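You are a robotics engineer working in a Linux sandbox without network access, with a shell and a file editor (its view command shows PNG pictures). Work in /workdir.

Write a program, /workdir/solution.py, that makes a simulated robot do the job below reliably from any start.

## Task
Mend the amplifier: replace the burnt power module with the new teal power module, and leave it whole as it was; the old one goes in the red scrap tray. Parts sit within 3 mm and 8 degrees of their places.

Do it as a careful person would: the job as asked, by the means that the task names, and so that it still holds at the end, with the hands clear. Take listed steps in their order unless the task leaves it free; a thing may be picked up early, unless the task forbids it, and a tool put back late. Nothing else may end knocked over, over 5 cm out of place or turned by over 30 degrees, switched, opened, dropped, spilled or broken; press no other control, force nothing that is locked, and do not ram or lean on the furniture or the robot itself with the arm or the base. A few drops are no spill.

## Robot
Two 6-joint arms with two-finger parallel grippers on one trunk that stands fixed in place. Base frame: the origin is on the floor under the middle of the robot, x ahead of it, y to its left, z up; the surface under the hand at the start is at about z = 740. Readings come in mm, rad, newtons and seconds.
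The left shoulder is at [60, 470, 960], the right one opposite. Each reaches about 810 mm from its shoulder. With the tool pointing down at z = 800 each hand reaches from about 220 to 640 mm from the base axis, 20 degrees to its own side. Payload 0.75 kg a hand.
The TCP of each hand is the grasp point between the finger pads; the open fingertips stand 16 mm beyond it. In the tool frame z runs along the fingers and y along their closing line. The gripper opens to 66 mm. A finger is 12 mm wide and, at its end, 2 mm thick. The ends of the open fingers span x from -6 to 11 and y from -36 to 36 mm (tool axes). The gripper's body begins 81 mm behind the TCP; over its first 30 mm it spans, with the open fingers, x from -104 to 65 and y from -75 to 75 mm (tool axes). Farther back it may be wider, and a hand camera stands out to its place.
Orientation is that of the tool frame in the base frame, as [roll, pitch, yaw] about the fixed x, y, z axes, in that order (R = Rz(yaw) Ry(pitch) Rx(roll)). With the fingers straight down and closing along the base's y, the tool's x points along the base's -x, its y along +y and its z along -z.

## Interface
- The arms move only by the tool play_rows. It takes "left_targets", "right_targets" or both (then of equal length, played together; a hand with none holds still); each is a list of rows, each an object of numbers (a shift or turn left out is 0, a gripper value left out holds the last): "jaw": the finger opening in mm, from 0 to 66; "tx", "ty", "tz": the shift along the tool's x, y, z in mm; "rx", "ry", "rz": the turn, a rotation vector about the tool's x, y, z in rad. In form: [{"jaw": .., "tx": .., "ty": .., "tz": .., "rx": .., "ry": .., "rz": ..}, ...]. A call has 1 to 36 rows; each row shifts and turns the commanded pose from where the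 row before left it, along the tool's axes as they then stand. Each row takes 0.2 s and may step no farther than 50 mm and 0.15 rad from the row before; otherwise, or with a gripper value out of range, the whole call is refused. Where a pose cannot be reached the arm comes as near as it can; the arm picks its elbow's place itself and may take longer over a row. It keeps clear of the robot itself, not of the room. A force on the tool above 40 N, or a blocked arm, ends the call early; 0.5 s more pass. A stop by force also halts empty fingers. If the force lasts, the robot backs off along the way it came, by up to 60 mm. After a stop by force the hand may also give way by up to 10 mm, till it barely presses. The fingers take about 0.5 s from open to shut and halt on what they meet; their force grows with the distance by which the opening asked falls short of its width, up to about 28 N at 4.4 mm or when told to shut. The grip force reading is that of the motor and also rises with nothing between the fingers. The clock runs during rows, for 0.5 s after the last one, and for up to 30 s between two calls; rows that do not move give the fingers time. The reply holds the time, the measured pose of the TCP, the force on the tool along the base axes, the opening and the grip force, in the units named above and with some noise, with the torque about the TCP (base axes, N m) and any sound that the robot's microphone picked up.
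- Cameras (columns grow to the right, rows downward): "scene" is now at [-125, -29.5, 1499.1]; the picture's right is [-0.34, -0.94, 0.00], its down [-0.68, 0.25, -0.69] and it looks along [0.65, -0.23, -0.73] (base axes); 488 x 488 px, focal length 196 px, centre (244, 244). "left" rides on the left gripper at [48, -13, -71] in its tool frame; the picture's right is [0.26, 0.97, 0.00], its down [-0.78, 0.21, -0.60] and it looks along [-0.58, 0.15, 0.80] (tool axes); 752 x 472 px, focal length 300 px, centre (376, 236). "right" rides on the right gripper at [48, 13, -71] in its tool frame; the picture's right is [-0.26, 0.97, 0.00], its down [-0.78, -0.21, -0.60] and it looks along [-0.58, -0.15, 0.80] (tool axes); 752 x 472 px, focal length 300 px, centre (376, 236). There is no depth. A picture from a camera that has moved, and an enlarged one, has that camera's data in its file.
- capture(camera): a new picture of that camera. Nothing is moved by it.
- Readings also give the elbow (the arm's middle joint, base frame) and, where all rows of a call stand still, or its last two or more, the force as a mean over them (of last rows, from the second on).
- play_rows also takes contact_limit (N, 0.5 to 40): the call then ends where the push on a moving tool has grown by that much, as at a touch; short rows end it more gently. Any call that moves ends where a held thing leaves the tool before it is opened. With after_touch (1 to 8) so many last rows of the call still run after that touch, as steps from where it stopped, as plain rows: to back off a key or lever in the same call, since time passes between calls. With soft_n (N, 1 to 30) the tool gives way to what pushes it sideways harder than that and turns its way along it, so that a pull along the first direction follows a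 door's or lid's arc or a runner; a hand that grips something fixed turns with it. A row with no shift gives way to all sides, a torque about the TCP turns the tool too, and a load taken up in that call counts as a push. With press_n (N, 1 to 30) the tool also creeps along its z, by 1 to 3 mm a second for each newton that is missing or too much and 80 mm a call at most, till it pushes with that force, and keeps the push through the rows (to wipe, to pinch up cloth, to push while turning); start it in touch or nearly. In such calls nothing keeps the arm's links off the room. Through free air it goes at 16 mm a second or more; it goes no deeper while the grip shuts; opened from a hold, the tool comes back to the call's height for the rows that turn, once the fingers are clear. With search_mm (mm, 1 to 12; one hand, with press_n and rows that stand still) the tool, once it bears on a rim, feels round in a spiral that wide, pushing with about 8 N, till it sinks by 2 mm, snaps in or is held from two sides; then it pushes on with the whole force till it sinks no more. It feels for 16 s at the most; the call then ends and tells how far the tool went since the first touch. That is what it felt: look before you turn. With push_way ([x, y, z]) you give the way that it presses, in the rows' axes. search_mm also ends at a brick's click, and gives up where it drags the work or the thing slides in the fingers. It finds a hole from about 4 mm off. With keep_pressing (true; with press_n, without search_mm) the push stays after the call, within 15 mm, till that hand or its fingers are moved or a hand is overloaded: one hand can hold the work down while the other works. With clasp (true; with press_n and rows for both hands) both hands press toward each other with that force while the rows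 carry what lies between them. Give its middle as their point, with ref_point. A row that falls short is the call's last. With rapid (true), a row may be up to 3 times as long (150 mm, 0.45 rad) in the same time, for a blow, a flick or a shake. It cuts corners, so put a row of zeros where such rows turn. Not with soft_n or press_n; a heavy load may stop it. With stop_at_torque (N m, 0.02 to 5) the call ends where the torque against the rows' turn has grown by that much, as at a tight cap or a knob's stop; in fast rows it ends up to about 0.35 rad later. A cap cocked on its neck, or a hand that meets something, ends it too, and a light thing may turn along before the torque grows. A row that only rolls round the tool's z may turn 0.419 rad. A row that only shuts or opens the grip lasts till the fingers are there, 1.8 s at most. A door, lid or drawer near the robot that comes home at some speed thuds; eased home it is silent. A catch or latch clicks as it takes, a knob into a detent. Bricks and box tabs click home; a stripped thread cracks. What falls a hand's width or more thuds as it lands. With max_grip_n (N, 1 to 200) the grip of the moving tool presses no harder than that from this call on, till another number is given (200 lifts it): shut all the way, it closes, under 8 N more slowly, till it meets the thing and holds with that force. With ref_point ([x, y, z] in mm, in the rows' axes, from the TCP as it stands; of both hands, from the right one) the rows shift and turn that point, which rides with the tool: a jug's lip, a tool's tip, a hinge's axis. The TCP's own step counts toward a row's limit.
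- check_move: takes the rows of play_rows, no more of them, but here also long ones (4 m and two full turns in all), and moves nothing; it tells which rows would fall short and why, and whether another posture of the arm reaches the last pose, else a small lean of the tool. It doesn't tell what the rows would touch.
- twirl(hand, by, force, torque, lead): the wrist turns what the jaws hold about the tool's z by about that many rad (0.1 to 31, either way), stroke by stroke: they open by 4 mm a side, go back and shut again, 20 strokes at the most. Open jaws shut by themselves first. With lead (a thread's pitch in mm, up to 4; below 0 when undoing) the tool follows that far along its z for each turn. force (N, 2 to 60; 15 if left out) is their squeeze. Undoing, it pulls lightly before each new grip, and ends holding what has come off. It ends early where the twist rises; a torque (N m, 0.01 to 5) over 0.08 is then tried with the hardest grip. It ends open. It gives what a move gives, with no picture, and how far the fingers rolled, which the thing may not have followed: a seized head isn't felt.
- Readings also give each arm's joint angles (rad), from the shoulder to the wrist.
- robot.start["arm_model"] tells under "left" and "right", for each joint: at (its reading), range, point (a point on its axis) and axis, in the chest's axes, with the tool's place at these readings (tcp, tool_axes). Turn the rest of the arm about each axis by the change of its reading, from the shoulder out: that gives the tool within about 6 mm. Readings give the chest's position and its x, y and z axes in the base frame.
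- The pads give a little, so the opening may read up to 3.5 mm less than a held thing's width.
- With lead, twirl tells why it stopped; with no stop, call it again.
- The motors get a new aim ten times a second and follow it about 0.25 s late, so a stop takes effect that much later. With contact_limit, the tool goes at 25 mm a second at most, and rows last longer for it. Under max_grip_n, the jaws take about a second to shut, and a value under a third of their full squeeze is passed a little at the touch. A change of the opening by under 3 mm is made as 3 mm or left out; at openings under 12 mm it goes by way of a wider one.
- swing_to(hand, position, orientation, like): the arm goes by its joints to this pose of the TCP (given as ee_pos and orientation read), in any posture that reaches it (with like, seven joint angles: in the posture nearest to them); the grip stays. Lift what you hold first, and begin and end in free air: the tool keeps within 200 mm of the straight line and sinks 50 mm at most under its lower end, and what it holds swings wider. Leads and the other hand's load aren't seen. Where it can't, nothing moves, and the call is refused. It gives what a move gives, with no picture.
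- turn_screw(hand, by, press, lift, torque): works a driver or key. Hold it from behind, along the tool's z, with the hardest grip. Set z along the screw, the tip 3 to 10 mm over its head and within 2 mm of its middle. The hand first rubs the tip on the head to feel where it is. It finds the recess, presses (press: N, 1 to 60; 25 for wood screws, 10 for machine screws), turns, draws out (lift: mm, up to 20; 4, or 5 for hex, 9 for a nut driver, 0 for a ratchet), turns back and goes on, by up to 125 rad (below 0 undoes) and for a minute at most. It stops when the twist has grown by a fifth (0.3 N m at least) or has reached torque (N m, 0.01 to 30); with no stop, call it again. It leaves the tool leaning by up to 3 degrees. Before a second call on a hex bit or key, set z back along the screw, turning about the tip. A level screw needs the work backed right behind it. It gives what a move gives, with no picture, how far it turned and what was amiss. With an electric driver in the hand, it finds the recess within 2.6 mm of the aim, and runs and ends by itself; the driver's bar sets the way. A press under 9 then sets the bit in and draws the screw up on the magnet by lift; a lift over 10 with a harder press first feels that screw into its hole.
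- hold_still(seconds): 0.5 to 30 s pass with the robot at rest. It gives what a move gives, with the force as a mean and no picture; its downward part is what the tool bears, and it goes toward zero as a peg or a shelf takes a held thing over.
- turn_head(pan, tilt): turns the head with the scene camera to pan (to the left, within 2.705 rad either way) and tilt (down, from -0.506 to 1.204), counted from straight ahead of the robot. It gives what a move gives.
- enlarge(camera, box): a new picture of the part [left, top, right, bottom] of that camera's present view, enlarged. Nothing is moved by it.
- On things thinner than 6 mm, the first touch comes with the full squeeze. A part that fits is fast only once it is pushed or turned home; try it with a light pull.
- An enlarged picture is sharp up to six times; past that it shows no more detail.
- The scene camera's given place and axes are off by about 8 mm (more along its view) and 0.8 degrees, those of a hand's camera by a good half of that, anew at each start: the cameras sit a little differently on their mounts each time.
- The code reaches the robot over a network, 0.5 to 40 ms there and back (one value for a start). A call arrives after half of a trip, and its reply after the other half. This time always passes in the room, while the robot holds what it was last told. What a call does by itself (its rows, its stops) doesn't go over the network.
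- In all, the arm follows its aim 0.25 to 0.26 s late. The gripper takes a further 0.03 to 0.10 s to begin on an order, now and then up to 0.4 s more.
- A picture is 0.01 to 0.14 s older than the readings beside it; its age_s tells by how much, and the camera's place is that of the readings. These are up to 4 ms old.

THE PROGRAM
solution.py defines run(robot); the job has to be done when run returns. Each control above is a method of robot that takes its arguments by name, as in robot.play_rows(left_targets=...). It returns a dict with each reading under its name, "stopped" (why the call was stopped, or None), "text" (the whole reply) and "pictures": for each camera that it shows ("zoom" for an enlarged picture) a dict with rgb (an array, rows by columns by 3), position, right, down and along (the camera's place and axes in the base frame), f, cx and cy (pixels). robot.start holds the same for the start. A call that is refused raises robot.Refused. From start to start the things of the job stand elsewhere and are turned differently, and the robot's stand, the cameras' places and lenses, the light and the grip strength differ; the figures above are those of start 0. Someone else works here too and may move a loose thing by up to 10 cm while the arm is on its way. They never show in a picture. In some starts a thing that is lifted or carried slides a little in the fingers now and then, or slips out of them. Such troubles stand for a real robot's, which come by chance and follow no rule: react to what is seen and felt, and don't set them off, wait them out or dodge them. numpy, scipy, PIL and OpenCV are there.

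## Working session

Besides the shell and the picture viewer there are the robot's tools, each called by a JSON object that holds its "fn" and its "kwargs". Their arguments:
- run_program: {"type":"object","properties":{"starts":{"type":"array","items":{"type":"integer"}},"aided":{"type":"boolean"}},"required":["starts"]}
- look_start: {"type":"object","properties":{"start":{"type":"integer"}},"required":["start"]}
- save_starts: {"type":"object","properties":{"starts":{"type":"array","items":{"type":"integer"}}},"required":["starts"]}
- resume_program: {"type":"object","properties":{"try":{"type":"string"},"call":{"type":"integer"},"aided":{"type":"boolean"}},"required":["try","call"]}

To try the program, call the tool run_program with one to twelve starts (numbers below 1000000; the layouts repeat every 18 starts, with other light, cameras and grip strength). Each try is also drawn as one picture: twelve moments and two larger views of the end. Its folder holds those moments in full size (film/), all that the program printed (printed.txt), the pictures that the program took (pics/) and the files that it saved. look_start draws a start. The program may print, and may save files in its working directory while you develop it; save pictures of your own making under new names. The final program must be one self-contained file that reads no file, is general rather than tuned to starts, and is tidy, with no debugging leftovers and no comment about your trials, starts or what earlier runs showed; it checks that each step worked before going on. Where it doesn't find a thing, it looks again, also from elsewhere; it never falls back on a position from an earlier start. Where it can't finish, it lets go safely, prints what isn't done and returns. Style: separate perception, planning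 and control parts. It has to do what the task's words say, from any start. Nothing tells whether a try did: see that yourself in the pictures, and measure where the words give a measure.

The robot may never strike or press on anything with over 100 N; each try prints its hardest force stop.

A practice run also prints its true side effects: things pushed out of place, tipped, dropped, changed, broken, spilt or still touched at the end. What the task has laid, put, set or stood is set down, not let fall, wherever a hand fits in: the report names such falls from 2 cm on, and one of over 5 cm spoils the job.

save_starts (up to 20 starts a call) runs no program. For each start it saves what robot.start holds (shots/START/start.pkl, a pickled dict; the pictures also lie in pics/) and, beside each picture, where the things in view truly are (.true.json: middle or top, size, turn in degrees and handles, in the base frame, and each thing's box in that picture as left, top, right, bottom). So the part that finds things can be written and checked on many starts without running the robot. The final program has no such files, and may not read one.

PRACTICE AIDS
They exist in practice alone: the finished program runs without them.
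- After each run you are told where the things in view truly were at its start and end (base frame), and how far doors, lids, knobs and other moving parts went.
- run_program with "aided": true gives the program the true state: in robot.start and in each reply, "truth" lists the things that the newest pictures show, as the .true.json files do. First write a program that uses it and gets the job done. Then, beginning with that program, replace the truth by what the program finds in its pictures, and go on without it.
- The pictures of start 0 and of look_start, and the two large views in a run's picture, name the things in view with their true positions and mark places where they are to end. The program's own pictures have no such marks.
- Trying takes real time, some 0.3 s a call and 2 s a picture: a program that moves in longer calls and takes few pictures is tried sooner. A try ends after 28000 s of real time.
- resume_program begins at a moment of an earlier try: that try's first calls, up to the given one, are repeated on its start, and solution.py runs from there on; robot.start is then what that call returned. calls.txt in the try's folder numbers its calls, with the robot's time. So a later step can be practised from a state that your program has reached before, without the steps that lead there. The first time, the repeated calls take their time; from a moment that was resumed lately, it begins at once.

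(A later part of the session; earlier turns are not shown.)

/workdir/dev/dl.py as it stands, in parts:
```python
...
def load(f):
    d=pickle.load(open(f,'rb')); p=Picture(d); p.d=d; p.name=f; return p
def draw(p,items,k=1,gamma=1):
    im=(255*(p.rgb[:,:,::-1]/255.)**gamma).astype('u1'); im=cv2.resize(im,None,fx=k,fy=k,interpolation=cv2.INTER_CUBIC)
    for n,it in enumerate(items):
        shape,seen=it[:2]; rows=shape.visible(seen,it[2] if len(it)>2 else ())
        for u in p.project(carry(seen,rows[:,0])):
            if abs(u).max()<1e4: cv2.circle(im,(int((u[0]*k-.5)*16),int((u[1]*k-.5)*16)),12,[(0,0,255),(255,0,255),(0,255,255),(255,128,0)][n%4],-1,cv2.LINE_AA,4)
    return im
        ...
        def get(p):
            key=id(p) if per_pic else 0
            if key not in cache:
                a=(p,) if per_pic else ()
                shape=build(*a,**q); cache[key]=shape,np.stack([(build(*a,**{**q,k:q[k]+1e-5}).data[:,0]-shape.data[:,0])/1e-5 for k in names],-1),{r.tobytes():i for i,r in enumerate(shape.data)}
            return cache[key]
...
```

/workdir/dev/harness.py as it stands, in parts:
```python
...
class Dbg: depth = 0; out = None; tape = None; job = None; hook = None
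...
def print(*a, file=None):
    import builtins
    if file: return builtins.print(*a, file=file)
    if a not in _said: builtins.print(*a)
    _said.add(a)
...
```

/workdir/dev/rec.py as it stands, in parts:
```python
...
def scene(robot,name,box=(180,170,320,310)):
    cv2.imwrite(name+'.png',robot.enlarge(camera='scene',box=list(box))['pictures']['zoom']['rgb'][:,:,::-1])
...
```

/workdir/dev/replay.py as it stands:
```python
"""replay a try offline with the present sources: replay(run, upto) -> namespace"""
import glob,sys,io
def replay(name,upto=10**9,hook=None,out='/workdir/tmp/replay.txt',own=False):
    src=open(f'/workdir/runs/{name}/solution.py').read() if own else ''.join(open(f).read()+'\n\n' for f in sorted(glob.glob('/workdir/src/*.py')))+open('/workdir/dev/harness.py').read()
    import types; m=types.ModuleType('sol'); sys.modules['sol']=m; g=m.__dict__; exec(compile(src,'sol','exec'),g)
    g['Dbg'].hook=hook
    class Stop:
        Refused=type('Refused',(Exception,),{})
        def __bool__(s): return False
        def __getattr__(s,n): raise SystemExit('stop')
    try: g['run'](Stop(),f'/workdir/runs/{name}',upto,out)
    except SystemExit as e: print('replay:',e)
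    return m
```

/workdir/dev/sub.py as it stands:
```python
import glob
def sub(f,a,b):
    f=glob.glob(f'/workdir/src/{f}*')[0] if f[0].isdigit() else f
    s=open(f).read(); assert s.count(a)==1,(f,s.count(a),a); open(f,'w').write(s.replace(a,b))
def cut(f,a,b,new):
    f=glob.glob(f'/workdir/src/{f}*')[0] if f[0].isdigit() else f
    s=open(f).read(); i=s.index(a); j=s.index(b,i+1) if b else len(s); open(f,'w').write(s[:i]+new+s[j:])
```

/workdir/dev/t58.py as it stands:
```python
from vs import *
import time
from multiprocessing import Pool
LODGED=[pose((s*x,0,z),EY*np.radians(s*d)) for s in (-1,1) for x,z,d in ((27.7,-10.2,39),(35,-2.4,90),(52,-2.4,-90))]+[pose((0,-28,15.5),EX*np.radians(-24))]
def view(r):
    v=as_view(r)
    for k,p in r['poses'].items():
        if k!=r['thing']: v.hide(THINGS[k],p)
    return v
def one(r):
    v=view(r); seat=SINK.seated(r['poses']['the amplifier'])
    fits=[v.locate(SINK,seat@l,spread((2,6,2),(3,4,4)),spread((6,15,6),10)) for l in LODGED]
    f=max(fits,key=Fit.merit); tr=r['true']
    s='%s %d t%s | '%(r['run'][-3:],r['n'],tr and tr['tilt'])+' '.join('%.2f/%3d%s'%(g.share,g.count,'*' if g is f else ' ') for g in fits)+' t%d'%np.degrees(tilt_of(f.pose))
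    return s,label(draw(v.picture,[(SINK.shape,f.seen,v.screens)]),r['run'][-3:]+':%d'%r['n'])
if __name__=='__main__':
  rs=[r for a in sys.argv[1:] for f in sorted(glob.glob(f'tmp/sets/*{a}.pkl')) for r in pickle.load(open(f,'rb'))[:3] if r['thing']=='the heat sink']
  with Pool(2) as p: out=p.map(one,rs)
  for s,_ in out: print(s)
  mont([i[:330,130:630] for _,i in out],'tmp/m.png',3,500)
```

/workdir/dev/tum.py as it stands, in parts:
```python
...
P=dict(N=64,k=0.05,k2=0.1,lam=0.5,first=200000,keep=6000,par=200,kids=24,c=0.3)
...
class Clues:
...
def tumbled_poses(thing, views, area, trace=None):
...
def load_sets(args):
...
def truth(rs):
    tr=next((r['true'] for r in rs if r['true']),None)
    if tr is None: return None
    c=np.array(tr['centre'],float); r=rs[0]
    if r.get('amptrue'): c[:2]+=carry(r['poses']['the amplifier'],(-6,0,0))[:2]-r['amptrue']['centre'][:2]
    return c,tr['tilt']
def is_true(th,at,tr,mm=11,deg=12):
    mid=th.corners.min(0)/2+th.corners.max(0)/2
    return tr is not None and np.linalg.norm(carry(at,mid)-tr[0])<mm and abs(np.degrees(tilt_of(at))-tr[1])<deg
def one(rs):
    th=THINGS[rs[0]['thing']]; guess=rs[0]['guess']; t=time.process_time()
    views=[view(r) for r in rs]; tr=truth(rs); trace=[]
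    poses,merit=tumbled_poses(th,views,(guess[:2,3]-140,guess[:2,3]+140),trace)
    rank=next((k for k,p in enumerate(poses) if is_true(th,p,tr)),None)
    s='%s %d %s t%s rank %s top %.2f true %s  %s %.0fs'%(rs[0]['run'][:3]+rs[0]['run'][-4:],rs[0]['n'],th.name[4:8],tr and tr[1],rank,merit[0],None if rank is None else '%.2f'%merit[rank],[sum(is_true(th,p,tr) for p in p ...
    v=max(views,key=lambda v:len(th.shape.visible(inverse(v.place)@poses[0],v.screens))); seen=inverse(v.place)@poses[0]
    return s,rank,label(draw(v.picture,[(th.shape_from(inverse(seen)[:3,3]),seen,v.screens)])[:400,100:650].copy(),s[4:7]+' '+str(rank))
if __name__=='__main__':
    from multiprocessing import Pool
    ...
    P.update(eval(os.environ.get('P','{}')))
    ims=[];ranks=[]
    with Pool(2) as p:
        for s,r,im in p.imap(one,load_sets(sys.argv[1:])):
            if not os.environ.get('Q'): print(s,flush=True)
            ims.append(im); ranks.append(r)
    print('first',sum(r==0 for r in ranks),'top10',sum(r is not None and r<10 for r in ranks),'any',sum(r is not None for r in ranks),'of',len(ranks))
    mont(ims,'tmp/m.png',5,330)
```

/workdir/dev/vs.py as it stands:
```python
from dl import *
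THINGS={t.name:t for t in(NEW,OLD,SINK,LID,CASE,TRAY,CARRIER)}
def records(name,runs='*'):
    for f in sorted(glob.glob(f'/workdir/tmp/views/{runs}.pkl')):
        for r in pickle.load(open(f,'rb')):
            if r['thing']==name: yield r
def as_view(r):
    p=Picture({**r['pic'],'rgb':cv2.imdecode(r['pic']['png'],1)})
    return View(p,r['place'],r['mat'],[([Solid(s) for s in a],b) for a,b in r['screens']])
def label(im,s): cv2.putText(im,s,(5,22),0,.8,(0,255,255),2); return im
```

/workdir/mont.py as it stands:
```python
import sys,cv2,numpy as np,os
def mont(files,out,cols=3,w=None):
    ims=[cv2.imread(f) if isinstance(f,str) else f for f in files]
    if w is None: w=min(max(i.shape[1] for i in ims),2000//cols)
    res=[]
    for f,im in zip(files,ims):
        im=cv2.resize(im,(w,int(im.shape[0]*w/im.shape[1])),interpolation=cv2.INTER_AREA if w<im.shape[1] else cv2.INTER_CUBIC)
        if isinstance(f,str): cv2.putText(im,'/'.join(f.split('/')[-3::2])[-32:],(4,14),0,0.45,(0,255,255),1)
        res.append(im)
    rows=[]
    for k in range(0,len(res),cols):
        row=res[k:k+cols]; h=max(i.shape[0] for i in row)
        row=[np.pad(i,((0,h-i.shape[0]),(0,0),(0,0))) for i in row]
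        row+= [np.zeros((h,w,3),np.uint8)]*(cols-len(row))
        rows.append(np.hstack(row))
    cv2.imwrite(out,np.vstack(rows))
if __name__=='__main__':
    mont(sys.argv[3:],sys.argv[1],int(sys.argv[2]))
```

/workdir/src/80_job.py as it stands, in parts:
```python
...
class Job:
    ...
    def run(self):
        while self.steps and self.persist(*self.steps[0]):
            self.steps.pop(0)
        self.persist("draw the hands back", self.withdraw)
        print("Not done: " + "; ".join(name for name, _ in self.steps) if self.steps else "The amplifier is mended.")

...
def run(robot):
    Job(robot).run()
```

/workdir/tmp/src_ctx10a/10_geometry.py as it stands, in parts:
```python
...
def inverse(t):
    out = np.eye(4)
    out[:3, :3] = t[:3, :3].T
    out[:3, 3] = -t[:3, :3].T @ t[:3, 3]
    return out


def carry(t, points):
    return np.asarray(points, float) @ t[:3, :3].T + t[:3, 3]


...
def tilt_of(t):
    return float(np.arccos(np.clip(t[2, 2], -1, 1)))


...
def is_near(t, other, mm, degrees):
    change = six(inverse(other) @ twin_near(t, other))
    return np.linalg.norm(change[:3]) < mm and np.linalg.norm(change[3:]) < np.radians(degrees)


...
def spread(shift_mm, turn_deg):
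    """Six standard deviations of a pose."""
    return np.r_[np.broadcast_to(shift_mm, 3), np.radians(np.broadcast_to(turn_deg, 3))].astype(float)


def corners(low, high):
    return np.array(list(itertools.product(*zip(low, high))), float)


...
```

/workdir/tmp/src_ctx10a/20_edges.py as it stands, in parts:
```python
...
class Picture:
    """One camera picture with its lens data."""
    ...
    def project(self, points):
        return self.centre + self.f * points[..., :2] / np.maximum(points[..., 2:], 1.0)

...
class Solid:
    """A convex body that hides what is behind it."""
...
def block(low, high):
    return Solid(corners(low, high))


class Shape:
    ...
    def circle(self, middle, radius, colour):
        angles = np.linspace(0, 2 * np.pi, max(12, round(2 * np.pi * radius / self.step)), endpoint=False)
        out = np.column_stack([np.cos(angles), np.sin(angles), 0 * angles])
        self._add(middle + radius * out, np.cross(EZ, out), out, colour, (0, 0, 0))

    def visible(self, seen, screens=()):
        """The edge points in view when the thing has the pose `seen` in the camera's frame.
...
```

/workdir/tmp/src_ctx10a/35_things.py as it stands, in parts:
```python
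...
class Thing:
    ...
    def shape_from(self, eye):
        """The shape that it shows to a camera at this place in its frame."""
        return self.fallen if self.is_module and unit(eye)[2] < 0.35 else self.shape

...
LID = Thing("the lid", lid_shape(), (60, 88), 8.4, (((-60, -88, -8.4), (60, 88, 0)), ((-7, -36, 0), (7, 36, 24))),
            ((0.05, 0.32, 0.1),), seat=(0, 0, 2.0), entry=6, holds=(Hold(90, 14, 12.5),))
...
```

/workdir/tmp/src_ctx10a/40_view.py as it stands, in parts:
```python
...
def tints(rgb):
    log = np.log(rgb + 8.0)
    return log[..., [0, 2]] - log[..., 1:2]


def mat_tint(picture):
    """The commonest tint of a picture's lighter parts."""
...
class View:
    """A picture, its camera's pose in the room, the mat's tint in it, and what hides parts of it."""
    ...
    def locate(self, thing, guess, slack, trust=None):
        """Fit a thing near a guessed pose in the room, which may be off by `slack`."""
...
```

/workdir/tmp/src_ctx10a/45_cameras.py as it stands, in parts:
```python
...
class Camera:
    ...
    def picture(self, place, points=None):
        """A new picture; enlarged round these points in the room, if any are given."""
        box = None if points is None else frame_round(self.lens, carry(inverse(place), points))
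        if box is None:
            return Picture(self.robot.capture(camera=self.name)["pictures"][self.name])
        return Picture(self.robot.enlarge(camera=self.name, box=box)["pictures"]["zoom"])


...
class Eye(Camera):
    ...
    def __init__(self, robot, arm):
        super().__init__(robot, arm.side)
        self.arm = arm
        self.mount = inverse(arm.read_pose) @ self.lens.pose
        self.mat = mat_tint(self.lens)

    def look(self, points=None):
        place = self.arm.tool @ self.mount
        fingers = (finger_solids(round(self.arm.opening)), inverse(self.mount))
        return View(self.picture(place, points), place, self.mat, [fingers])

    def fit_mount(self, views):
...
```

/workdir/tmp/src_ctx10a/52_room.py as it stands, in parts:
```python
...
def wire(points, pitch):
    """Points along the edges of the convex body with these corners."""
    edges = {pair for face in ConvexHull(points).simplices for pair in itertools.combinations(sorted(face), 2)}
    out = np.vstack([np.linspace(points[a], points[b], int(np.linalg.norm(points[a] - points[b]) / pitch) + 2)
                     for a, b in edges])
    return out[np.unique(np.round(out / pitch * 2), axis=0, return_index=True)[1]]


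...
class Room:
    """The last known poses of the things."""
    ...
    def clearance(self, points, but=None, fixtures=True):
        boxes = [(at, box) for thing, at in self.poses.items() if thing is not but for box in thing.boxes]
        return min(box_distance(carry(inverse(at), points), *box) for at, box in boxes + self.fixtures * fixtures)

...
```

View /workdir/tmp/m.png

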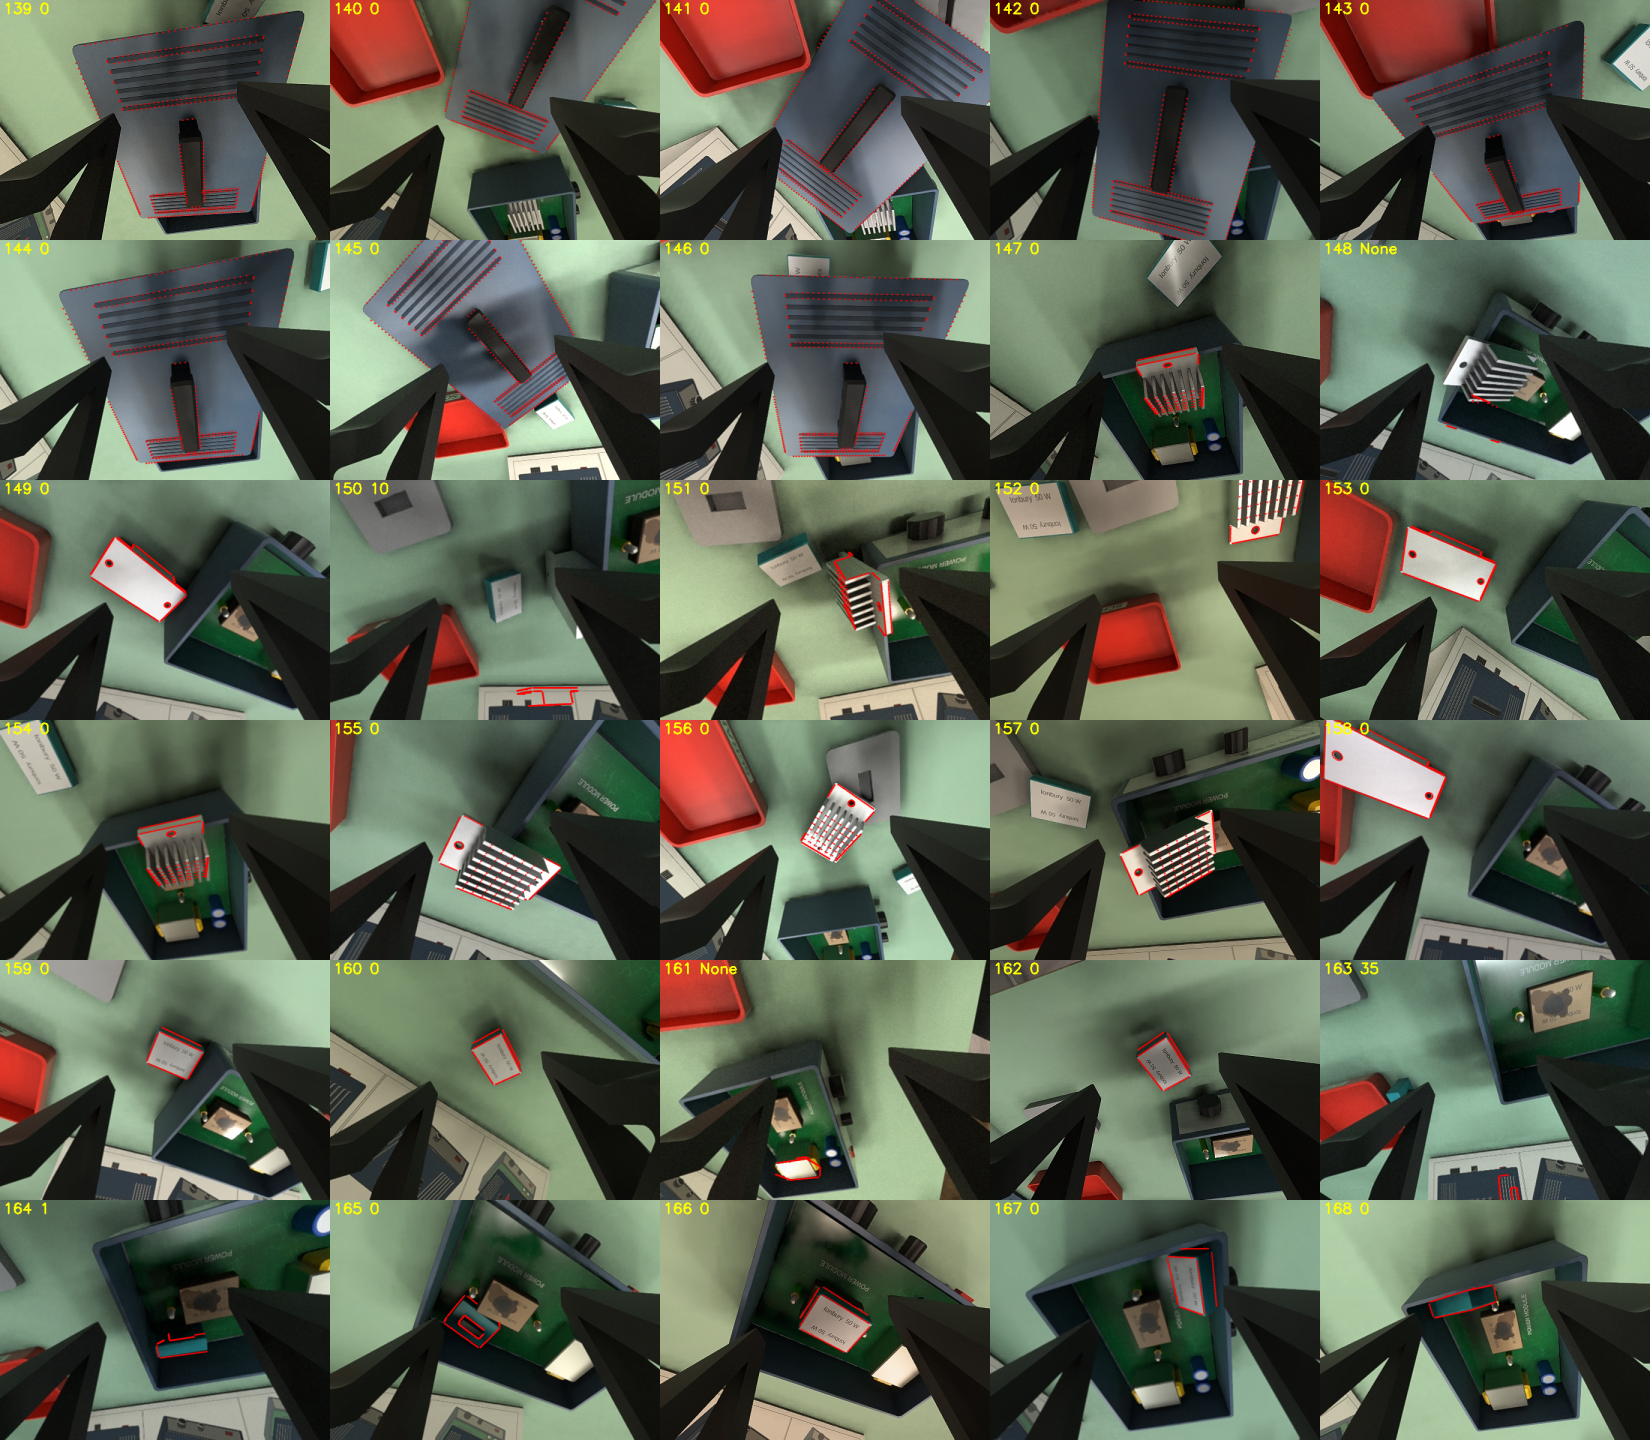

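```bash
cd /workdir && sed -i 's/\[sum(is_true(th,p,tr) for p in ps)/[int(sum(is_true(th,p,tr) for p in ps))/' dev/tum.py && export OMP_NUM_THREADS=1 OPENBLAS_NUM_THREADS=1; cp tmp/m.png tmp/m1.png; time PYTHONPATH=$PYTHONPATH:dev:. python3 - <<'E'
import subprocess
print(subprocess.run("python3 dev/tum.py 033 034 035 036 037",shell=True,capture_output=True,text=True).stdout)
E
```

```text
033t105 142 burn t180 rank 13 top 0.98 true 0.87  [14, 3, 1, 1] 5s
033t105 178 burn t180 rank 4 top 1.13 true 1.11  [12, 5, 3, 2] 4s
033t105 272 new  t90 rank 1 top 1.06 true 1.05  [36, 16, 13, 12] 5s
034t111 70 heat t38 rank 0 top 1.10 true 1.10  [19, 25, 10, 5] 5s
034t111 265 new  t7 rank 0 top 1.13 true 1.13  [11, 15, 10, 7] 5s
034t114 74 heat t71 rank 0 top 1.01 true 1.01  [16, 19, 16, 12] 5s
034t114 174 new  t90 rank None top 0.80 true None  [18, 1, 0, 0] 5s
034t115 214 new  t180 rank None top 0.82 true None  [0, 0, 0, 0] 5s
034t116 176 new  t29 rank 0 top 0.73 true 0.73  [11, 9, 10, 6] 6s
035t118 78 heat t39 rank 0 top 1.18 true 1.18  [24, 26, 16, 10] 5s
035t119 45 lid t0 rank None top 0.22 true None  [0, 0, 0, 0] 6s
035t119 107 heat t40 rank None top 0.41 true None  [0, 0, 0, 0] 5s
035t120 72 heat t169 rank 30 top 0.93 true 0.86  [4, 2, 2, 2] 6s
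035t121 76 heat t180 rank 0 top 1.17 true 1.17  [24, 8, 8, 10] 6s
035t122 76 heat t90 rank None top 1.02 true None  [1, 0, 0, 0] 6s
035t123 86 heat t39 rank 0 top 1.17 true 1.17  [15, 17, 13, 8] 6s
035t124 82 heat t25 rank None top 0.43 true None  [0, 0, 0, 0] 6s
035t125 77 heat t0 rank 0 top 1.24 true 1.24  [24, 18, 12, 7] 6s
035t126 71 heat t38 rank 0 top 1.18 true 1.18  [23, 24, 12, 9] 5s
035t127 74 heat t0 rank None top 0.89 true None  [0, 0, 0, 0] 6s
035t128 77 heat t23 rank 0 top 1.25 true 1.25  [5, 14, 12, 7] 5s
035t129 81 heat t0 rank 0 top 1.27 true 1.27  [8, 8, 4, 5] 6s
036t118 75 heat t40 rank 0 top 1.14 true 1.14  [21, 35, 22, 18] 5s
036t119 80 heat t34 rank None top 0.39 true None  [0, 0, 0, 0] 5s
036t124 82 heat t25 rank None top 0.41 true None  [0, 0, 0, 0] 5s
036t125 72 heat t29 rank 0 top 1.16 true 1.16  [5, 9, 9, 7] 5s
036t128 85 heat t27 rank 0 top 1.23 true 1.23  [5, 12, 12, 8] 5s
037t114 41 lid t24 rank 0 top 0.84 true 0.84  [13, 17, 24, 20] 6s
037t114 471 heat t29 rank 2 top 0.75 true 0.74  [0, 0, 2, 1] 5s
037t132 81 heat t0 rank 0 top 1.26 true 1.26  [7, 9, 3, 6] 2s
first 16 top10 19 any 21 of 30

real	1m22.851s
user	2m38.475s
sys	0m1.661s
```

```bash
cd /workdir && cat > dev/t70.py <<'E'
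from tum import *
ims=[]
for rs in load_sets(sys.argv[1:]):
    th=THINGS[rs[0]['thing']]; tr=truth(rs)
    for r in rs:
        v=view(r); c=Clues(v,th); 
        if tr is None: continue
        px=v.picture.project(carry(inverse(v.place),tr[0])); u,w=np.clip(px.astype(int),6,v.picture.size-7)
        patch=v.picture.plain[w-6:w+6,u-6:u+6].reshape(-1,3); b=patch[patch[:,1]>=np.median(patch[:,1])].mean(0)
        print(r['run'][-3:],th.name,'mat',v.mat,'own',mat_tint(v.picture),'rgb',b.round(),'tint',tints(b)-v.mat)
        im=v.picture.rgb[:,:,::-1].copy(); cv2.circle(im,(u,w),5,(0,0,255),2); ims+= [label(im,r['run'][-3:]),cv2.cvtColor((c.like*255*(0.4+0.6*(c.depth>1900))).astype('u1'),cv2.COLOR_GRAY2BGR)]
mont(ims,'tmp/m.png',6,290)
E
PYTHONPATH=$PYTHONPATH:dev:. python3 dev/t70.py 041_148 036_start119 036_start124 035_start122 035_start127 034_start115 041_150 041_153
```

```text
148 the heat sink mat [-0.01 -0.05] own [-0.21 -0.12] rgb [87. 90. 89.] tint [-0.02  0.04]
148 the heat sink mat [-0.01 -0.05] own [-0.21 -0.12] rgb [152. 154. 154.] tint [-0.    0.05]
148 the heat sink mat [-0.01 -0.05] own [-0.22 -0.13] rgb [171. 173. 177.] tint [-0.    0.07]
119 the heat sink mat [ 0.05 -0.12] own [-0.13 -0.18] rgb [92. 88. 85.] tint [-0.02  0.08]
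119 the heat sink mat [ 0.05 -0.12] own [-0.13 -0.18] rgb [120. 118. 113.] tint [-0.03  0.08]
119 the heat sink mat [ 0.05 -0.12] own [-0.14 -0.19] rgb [75. 72. 67.] tint [-0.02  0.05]
124 the heat sink mat [ 0.06 -0.12] own [-0.14 -0.19] rgb [121. 115. 107.] tint [-0.01  0.05]
124 the heat sink mat [ 0.06 -0.12] own [-0.14 -0.19] rgb [157. 150. 143.] tint [-0.01  0.07]
124 the heat sink mat [ 0.06 -0.12] own [-0.14 -0.2 ] rgb [214. 207. 199.] tint [-0.02  0.08]
122 the heat sink mat [-0.09 -0.23] own [-0.09 -0.22] rgb [211. 194. 179.] tint [0.17 0.15]
122 the heat sink mat [-0.09 -0.23] own [-0.09 -0.22] rgb [76. 92. 69.] tint [-0.09 -0.03]
122 the heat sink mat [-0.09 -0.23] own [-0.1  -0.22] rgb [22. 36. 23.] tint [-0.27 -0.13]
127 the heat sink mat [-0.14 -0.21] own [-0.14 -0.21] rgb [125. 124. 116.] tint [0.15 0.15]
127 the heat sink mat [-0.14 -0.21] own [-0.14 -0.21] rgb [163. 188. 152.] tint [0.01 0.01]
127 the heat sink mat [-0.14 -0.21] own [-0.14 -0.21] rgb [226. 228. 212.] tint [0.13 0.14]
115 the new module mat [-0.15 -0.21] own [-0.15 -0.19] rgb [78. 76. 69.] tint [0.18 0.12]
115 the new module mat [-0.15 -0.21] own [-0.15 -0.2 ] rgb [73. 93. 91.] tint [-0.07  0.19]
115 the new module mat [-0.15 -0.21] own [-0.15 -0.19] rgb [178. 172. 154.] tint [0.18 0.1 ]
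150 the heat sink mat [-0.19 -0.18] own [-0.18 -0.16] rgb [86. 92. 83.] tint [0.12 0.08]
150 the heat sink mat [-0.19 -0.18] own [-0.19 -0.17] rgb [86. 91. 82.] tint [0.14 0.09]
150 the heat sink mat [-0.19 -0.18] own [-0.19 -0.17] rgb [34. 33. 29.] tint [0.2  0.08]
153 the heat sink mat [ 0.   -0.11] own [-0.19 -0.2 ] rgb [164. 165. 157.] tint [-0.01  0.06]
153 the heat sink mat [ 0.   -0.11] own [-0.19 -0.2 ] rgb [212. 212. 202.] tint [-0.    0.06]
153 the heat sink mat [ 0.   -0.11] own [-0.19 -0.21] rgb [166. 166. 154.] tint [0.   0.03]
```

View /workdir/tmp/m.png

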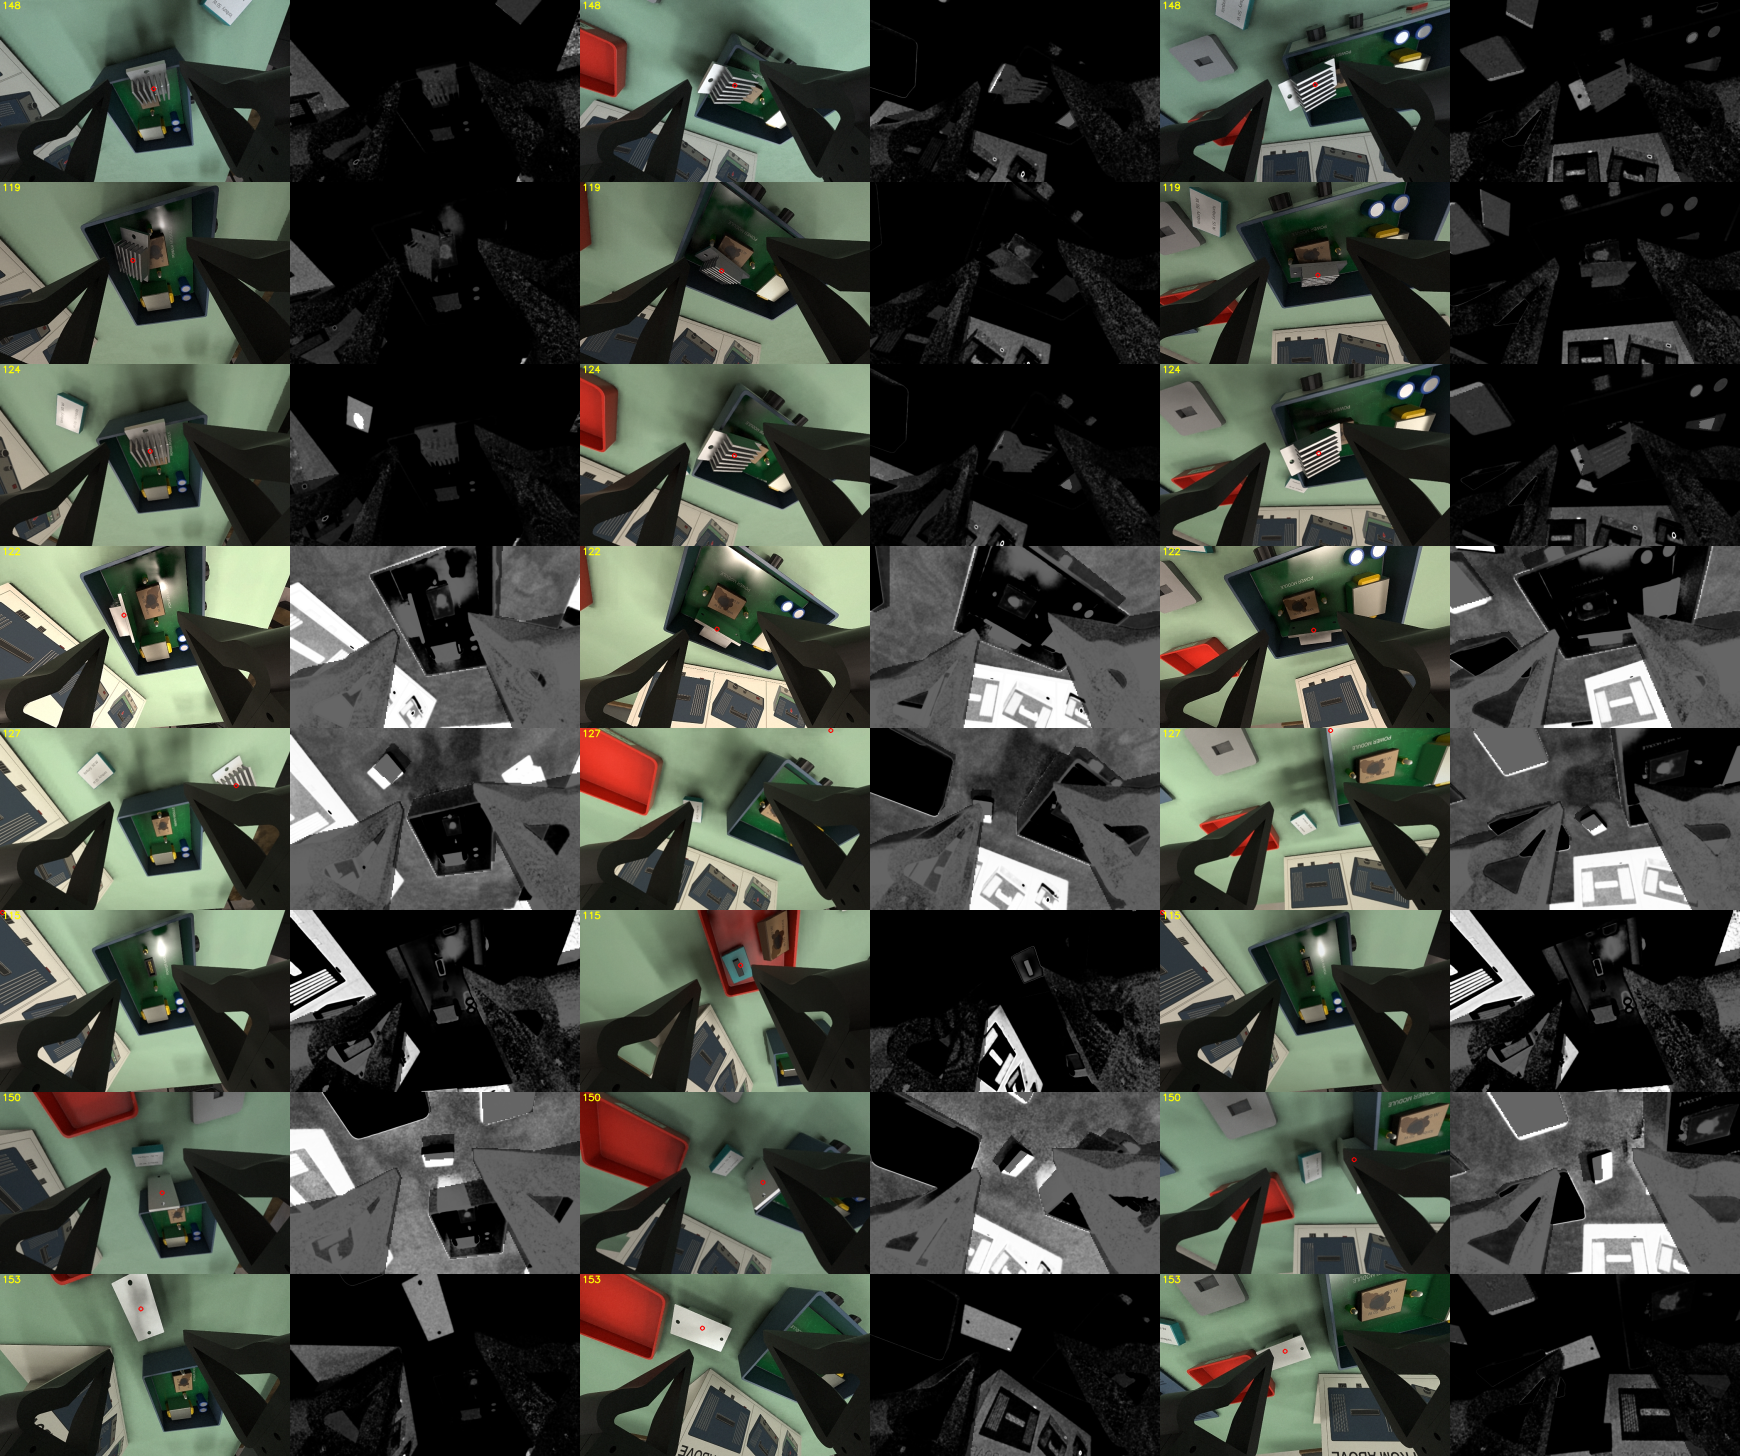

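```bash
cd /workdir && cat > dev/t71.py <<'E'
from dl import *
from multiprocessing import Pool
def one(f):
    tape=pickle.load(open(f,'rb')); out=''
    for side in ('right','left'):
        ts=[]
        for name,kw,r in tape:
            p=r.get('pictures',{}).get(side)
            if p is not None and name in('start','capture') and len(ts)<14: ts.append(mat_tint(Picture({**p,'rgb':cv2.imdecode(p['png'],1)})))
        m=np.median(ts,0); out+=' '+side[0]+str(m)+''.join('.' if np.abs(t-m).max()<0.04 else 'X' for t in ts)
    return f[5:17]+out
with Pool(2) as p:
    for s in p.imap(one,sorted(glob.glob('runs/03[27]*/tape.pkl'))): print(s)
E
PYTHONPATH=$PYTHONPATH:dev:. python3 dev/t71.py
```

```text
032_start100 r[-0.15 -0.21].............. l[-0.13 -0.24].......
032_start101 r[-0.12 -0.22].............. l[-0.09 -0.21].......
032_start102 r[-0.2  -0.16].............. l[-0.16 -0.16]......X
032_start103 r[-0.16 -0.16].............. l[-0.13 -0.22].......
032_start92/ r[-0.14 -0.19].............. l[-0.21 -0.16]......X
032_start93/ r[-0.18 -0.18].............. l[-0.17 -0.18]......X
032_start94/ r[-0.12 -0.24].............. l[-0.15 -0.23].......
032_start95/ r[-0.23 -0.1 ].............. l[-0.18 -0.15].......
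032_start96/ r[-0.16 -0.19].............. l[-0.14 -0.19].......
032_start97/ r[-0.15 -0.21].............. l[-0.16 -0.2 ]......X
032_start98/ r[-0.15 -0.25].............. l[-0.16 -0.23]......X
032_start99/ r[-0.19 -0.18].............. l[-0.1  -0.24]......X
037_start110 r[-0.13 -0.23].............. l[-0.07 -0.23]......X
037_start111 r[-0.13 -0.21].............. l[-0.14 -0.2 ]......X
037_start114 r[-0.15 -0.18].............. l[-0.13 -0.18]..............
037_start130 r[-0.14 -0.24].............. l[-0.13 -0.22].......
037_start131 r[-0.17 -0.19].............. l[-0.19 -0.15].......
037_start132 r[-0.15 -0.19].............. l[-0.16 -0.19].......
037_start133 r[-0.15 -0.25].............. l[-0.16 -0.24]......X
037_start134 r[-0.15 -0.27].............. l[-0.14 -0.26]......X
037_start135 r[-0.16 -0.2 ].............. l[-0.16 -0.21]......X
037_start136 r[-0.15 -0.19].............. l[-0.11 -0.25].......
037_start137 r[-0.12 -0.21].............. l[-0.1  -0.24].......
037_start138 r[-0.13 -0.23].............. l[-0.09 -0.25]......X
```

```bash
cd /workdir && cat > tmp/ed.py <<'E'
from sub import *
sub('45','''        self.mat = mat_tint(self.lens)
''','''        self.mats = [mat_tint(self.lens)]
''')
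sub('45','''        return View(self.picture(place, points), place, self.mat, [fingers])
''','''        picture = self.picture(place, points)
        if picture.f == self.lens.f:
            self.mats.append(mat_tint(picture))
        return View(picture, place, np.median(self.mats, 0), [fingers])
''')
cut('dev/tum.py','def one(rs):',"if __name__",'''def scene(rs):
    th=THINGS[rs[0]['thing']]; views=[view(r) for r in rs]
    mat=np.median([mat_tint(v.picture) for v in views]+[views[0].mat],0) if th is not LID or rs[0]['run'][-3:]=='119' else views[0].mat
    room=Room(); room.poses={THINGS[k]:p for k,p in rs[0]['poses'].items()}; room.fixtures=rs[0].get('fixtures',room.fixtures)
    for v in views:
        v.mat=mat
        for at,box in room.fixtures[3:]: v.screens.append(([block(*box)],inverse(v.place)@at))
    return th,views,room
def desc(th,at):
    mid=th.corners.min(0)/2+th.corners.max(0)/2
    return None if at is None else '(%.0f %.0f %.0f t%.0f)'%(*carry(at,mid),np.degrees(tilt_of(at)))
def one(rs):
    th,views,room=scene(rs); guess=rs[0]['guess']; t=time.process_time()
    tr=truth(rs); trace=[]
    poses,merit=tumbled_poses(th,views,(guess[:2,3]-P['reach'],guess[:2,3]+P['reach']),trace)
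    outline=wire(th.corners,5) if th.is_module else np.vstack([wire(corners(*b),5) for b in th.boxes])
    keep=[]
    for k,p in enumerate(poses):
        if not any(is_near(p,poses[j],6,12) for j in keep): keep.append(k)
    poses,merit=poses[keep],merit[keep]
    clear=[room.clearance(carry(p,outline),th) for p in poses]
    rank=next((k for k,p in enumerate(poses) if is_true(th,p,tr)),None)
    s='%s %d %s t%s rank %s/%d top %.2f true %s %s %.0fs'%(rs[0]['run'][:3]+rs[0]['run'][-4:],rs[0]['n'],th.name[4:8],tr and tr[1],rank,len(poses),merit[0],None if rank is None else '%.2f c%.0f'%(merit[rank],clear[rank]),[int(sum(is_true(th,p,tr) for p in ps)) for ps in trace[::3]],time.process_time()-t)
    table=[]
    if os.environ.get('V'):
        for p,m,c in list(zip(poses,merit,clear))[:14]:
            ch=[v.locate(th,p,spread(2,2)) for v in views]
            table.append(dict(pose=p,merit=m,clear=c,true=is_true(th,p,tr),checks=[(f.pose,f.share,f.count,f.sure,f.clear,f.rank) for f in ch]))
    v=max(views,key=lambda v:len(th.shape.visible(inverse(v.place)@poses[0],v.screens))); seen=inverse(v.place)@poses[0]
    return s,rank,label(draw(v.picture,[(th.shape_from(inverse(seen)[:3,3]),seen,v.screens)])[:400,100:650].copy(),s[4:7]+' '+str(rank)),(s,th.name,tr,table)
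''')
sub('dev/tum.py',"ims=[];ranks=[]","ims=[];ranks=[];tables=[]")
sub('dev/tum.py',"for s,r,im in p.imap","for s,r,im,tb in p.imap")
sub('dev/tum.py',"if not os.environ.get('Q'): print(s,flush=True)","tables.append(tb)\n            if r!=0 or not os.environ.get('Q'): print(s,flush=True)")
sub('dev/tum.py',"    mont(ims,'tmp/m.png',5,330)","    mont([i for i,r in zip(ims,ranks) if r!=0],'tmp/m.png',4,380)\n    if os.environ.get('V'): pickle.dump(tables,open('tmp/tables.pkl','wb'))")
sub('dev/tum.py',"c=0.3)","c=0.3,reach=140)")
E
PYTHONPATH=$PYTHONPATH:dev:. python3 tmp/ed.py; export OMP_NUM_THREADS=1 OPENBLAS_NUM_THREADS=1; time Q=1 V=1 PYTHONPATH=$PYTHONPATH:dev:. python3 dev/tum.py 0
```

```text
033t105 142 burn t180 rank 7/35 top 0.98 true 0.89 c-3 [14, 2, 1, 1] 6s
033t105 178 burn t180 rank 6/34 top 1.13 true 1.10 c-8 [12, 4, 2, 1] 4s
033t105 272 new  t90 rank 1/35 top 1.07 true 1.06 c-5 [40, 25, 17, 10] 5s
034t114 174 new  t90 rank None/35 top 0.66 true None [19, 11, 0, 0] 5s
034t115 214 new  t180 rank None/30 top 0.69 true None [0, 0, 0, 0] 5s
034t116 176 new  t29 rank 1/38 top 0.73 true 0.72 c1 [11, 9, 6, 3] 5s
035t120 72 heat t169 rank 1/38 top 0.95 true 0.94 c-6 [4, 1, 1, 1] 6s
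035t122 76 heat t90 rank None/38 top 1.00 true None [1, 0, 0, 0] 5s
035t127 74 heat t0 rank None/39 top 0.88 true None [0, 0, 0, 0] 5s
037t114 471 heat t29 rank 10/37 top 0.75 true 0.69 c-3 [1, 1, 0, 1] 5s
041t150 93 heat t92 rank 6/36 top 0.87 true 0.80 c1 [19, 7, 3, 1] 6s
042t161 130 new  t180 rank None/32 top 0.67 true None [0, 0, 0, 0] 5s
042t163 122 new  t90 rank 17/36 top 0.64 true 0.57 c1 [20, 5, 1, 1] 5s
042t164 114 new  t90 rank 1/31 top 0.84 true 0.80 c-2 [21, 10, 6, 8] 5s
first 46 top10 53 any 55 of 60
real	7m41.298s
user	15m5.059s
sys	0m3.200s
```

View /workdir/tmp/m.png

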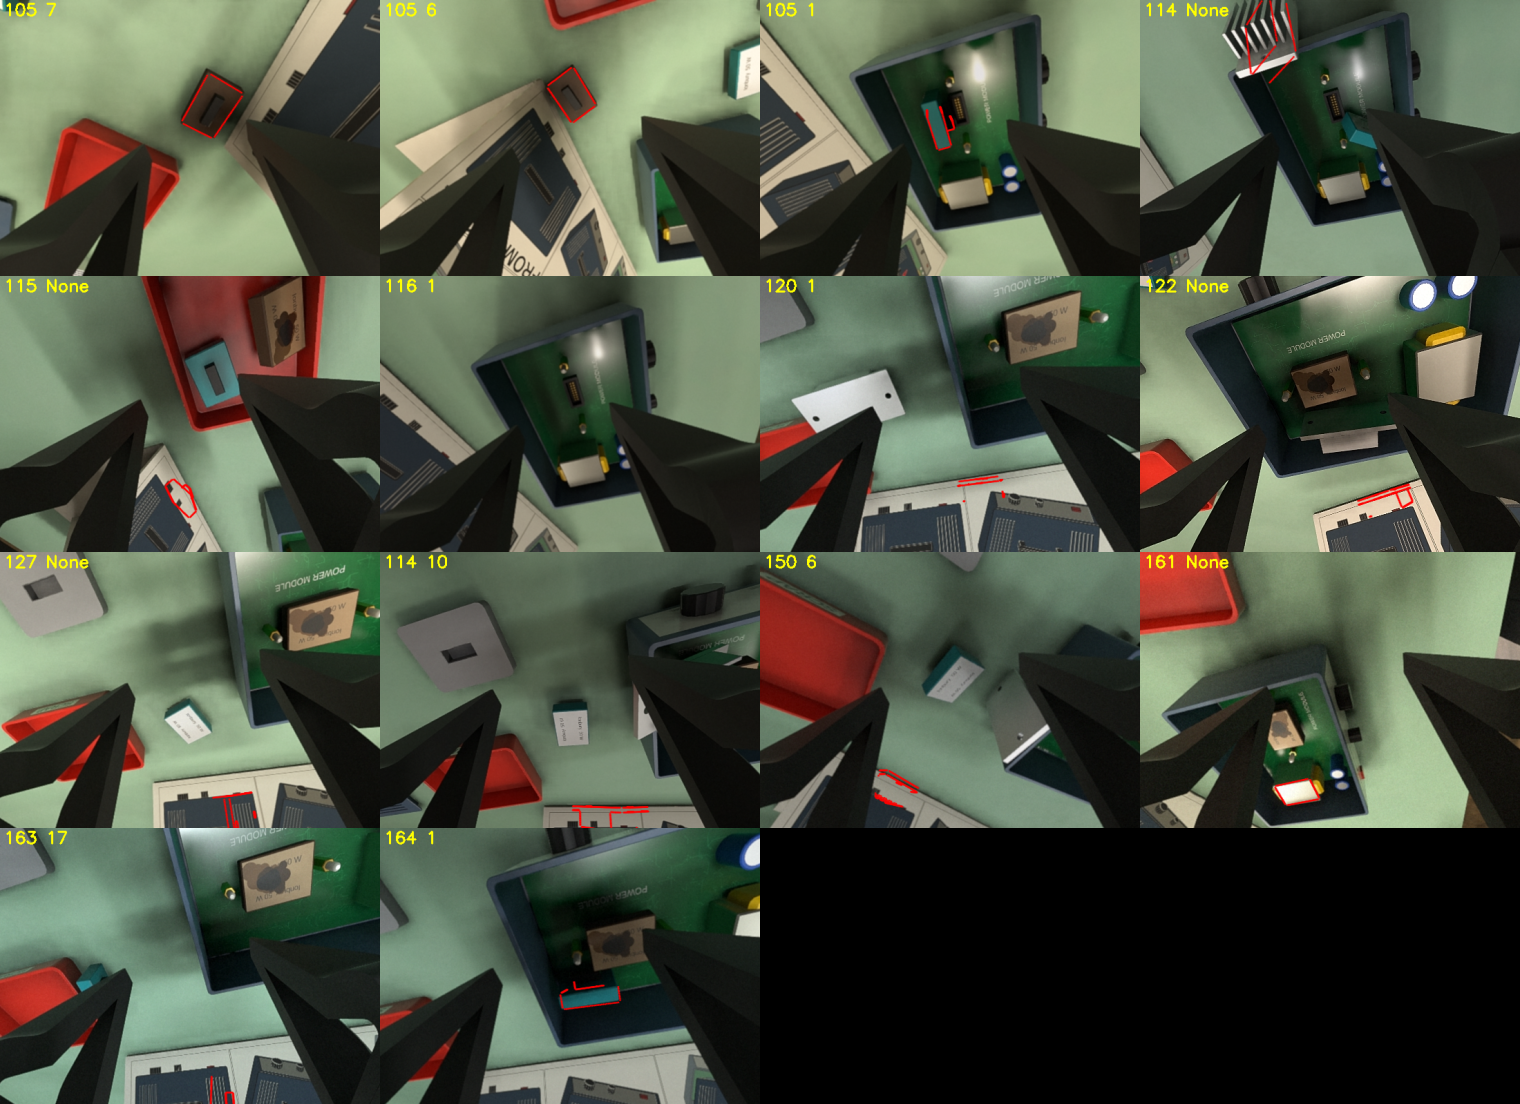

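```bash
cd /workdir && cat > dev/t72.py <<'E'
import glob,pickle,os
from replay import replay
for f in sorted(glob.glob('tmp/sets/03*.pkl')):
    rs=pickle.load(open(f,'rb'))
    if 'fixtures' in rs[0]: continue
    name=os.path.basename(f)[:-4]
    m=replay(name,24,own=True); fx=m.Dbg.job.room.fixtures
    tape=m.Dbg.tape.old
    for r in rs:
        r['fixtures']=fx
        if not r.get('amptrue'): print('no amptrue',name)
    print(name,len(fx),flush=True); pickle.dump(rs,open(f,'wb'))
E
PYTHONPATH=$PYTHONPATH:dev:. python3 dev/t72.py 2>&1 | grep -v replay | sort | uniq | tr '\n' ';'
cat > tmp/ed.py <<'E'
from sub import *
sub('dev/tum.py',"v.screens.append(([block(*box)],inverse(v.place)@at))","c=carry(inverse(v.place)@at,corners(np.add(box[0],(-10,0,0)),box[1])); v.screens.append(([Solid(np.vstack([c,c/50]))],np.eye(4)))")
E
PYTHONPATH=$PYTHONPATH:dev:. python3 tmp/ed.py; export OMP_NUM_THREADS=1 OPENBLAS_NUM_THREADS=1; time Q=1 V=1 PYTHONPATH=$PYTHONPATH:dev:. python3 dev/tum.py 0
```

```text
                     ~~^^^;    if 'fixtures' in rs[0]: continue;  File "/workdir/dev/t72.py", line 5, in <module>;033_start105 4;034_start111 4;034_start114 4;034_start115 4;034_start116 4;035_start118 4;035_start119 4;035_start120 4;035_start121 4;035_start122 4;035_start123 4;035_start124 4;035_start125 4;035_start126 4;035_start127 4;035_start128 4;035_start129 4;036_start118 4;036_start119 4;IndexError: list index out of range;Traceback (most recent call last):;033t105 142 burn t180 rank None/33 top 0.95 true None [15, 3, 1, 1] 5s
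033t105 178 burn t180 rank 3/31 top 1.11 true 1.04 c-7 [24, 7, 3, 2] 3s
033t105 272 new  t90 rank 3/31 top 1.07 true 1.04 c-5 [63, 60, 22, 15] 5s
034t114 174 new  t90 rank 24/33 top 0.70 true 0.58 c-3 [23, 7, 1, 1] 5s
034t115 214 new  t180 rank None/40 top 0.31 true None [1, 0, 0, 0] 5s
035t122 76 heat t90 rank None/30 top 0.99 true None [3, 0, 0, 0] 4s
Still running in the background as job /tmp/bash_jobs.1000/fccf45a77b3d (pid 13345).
```

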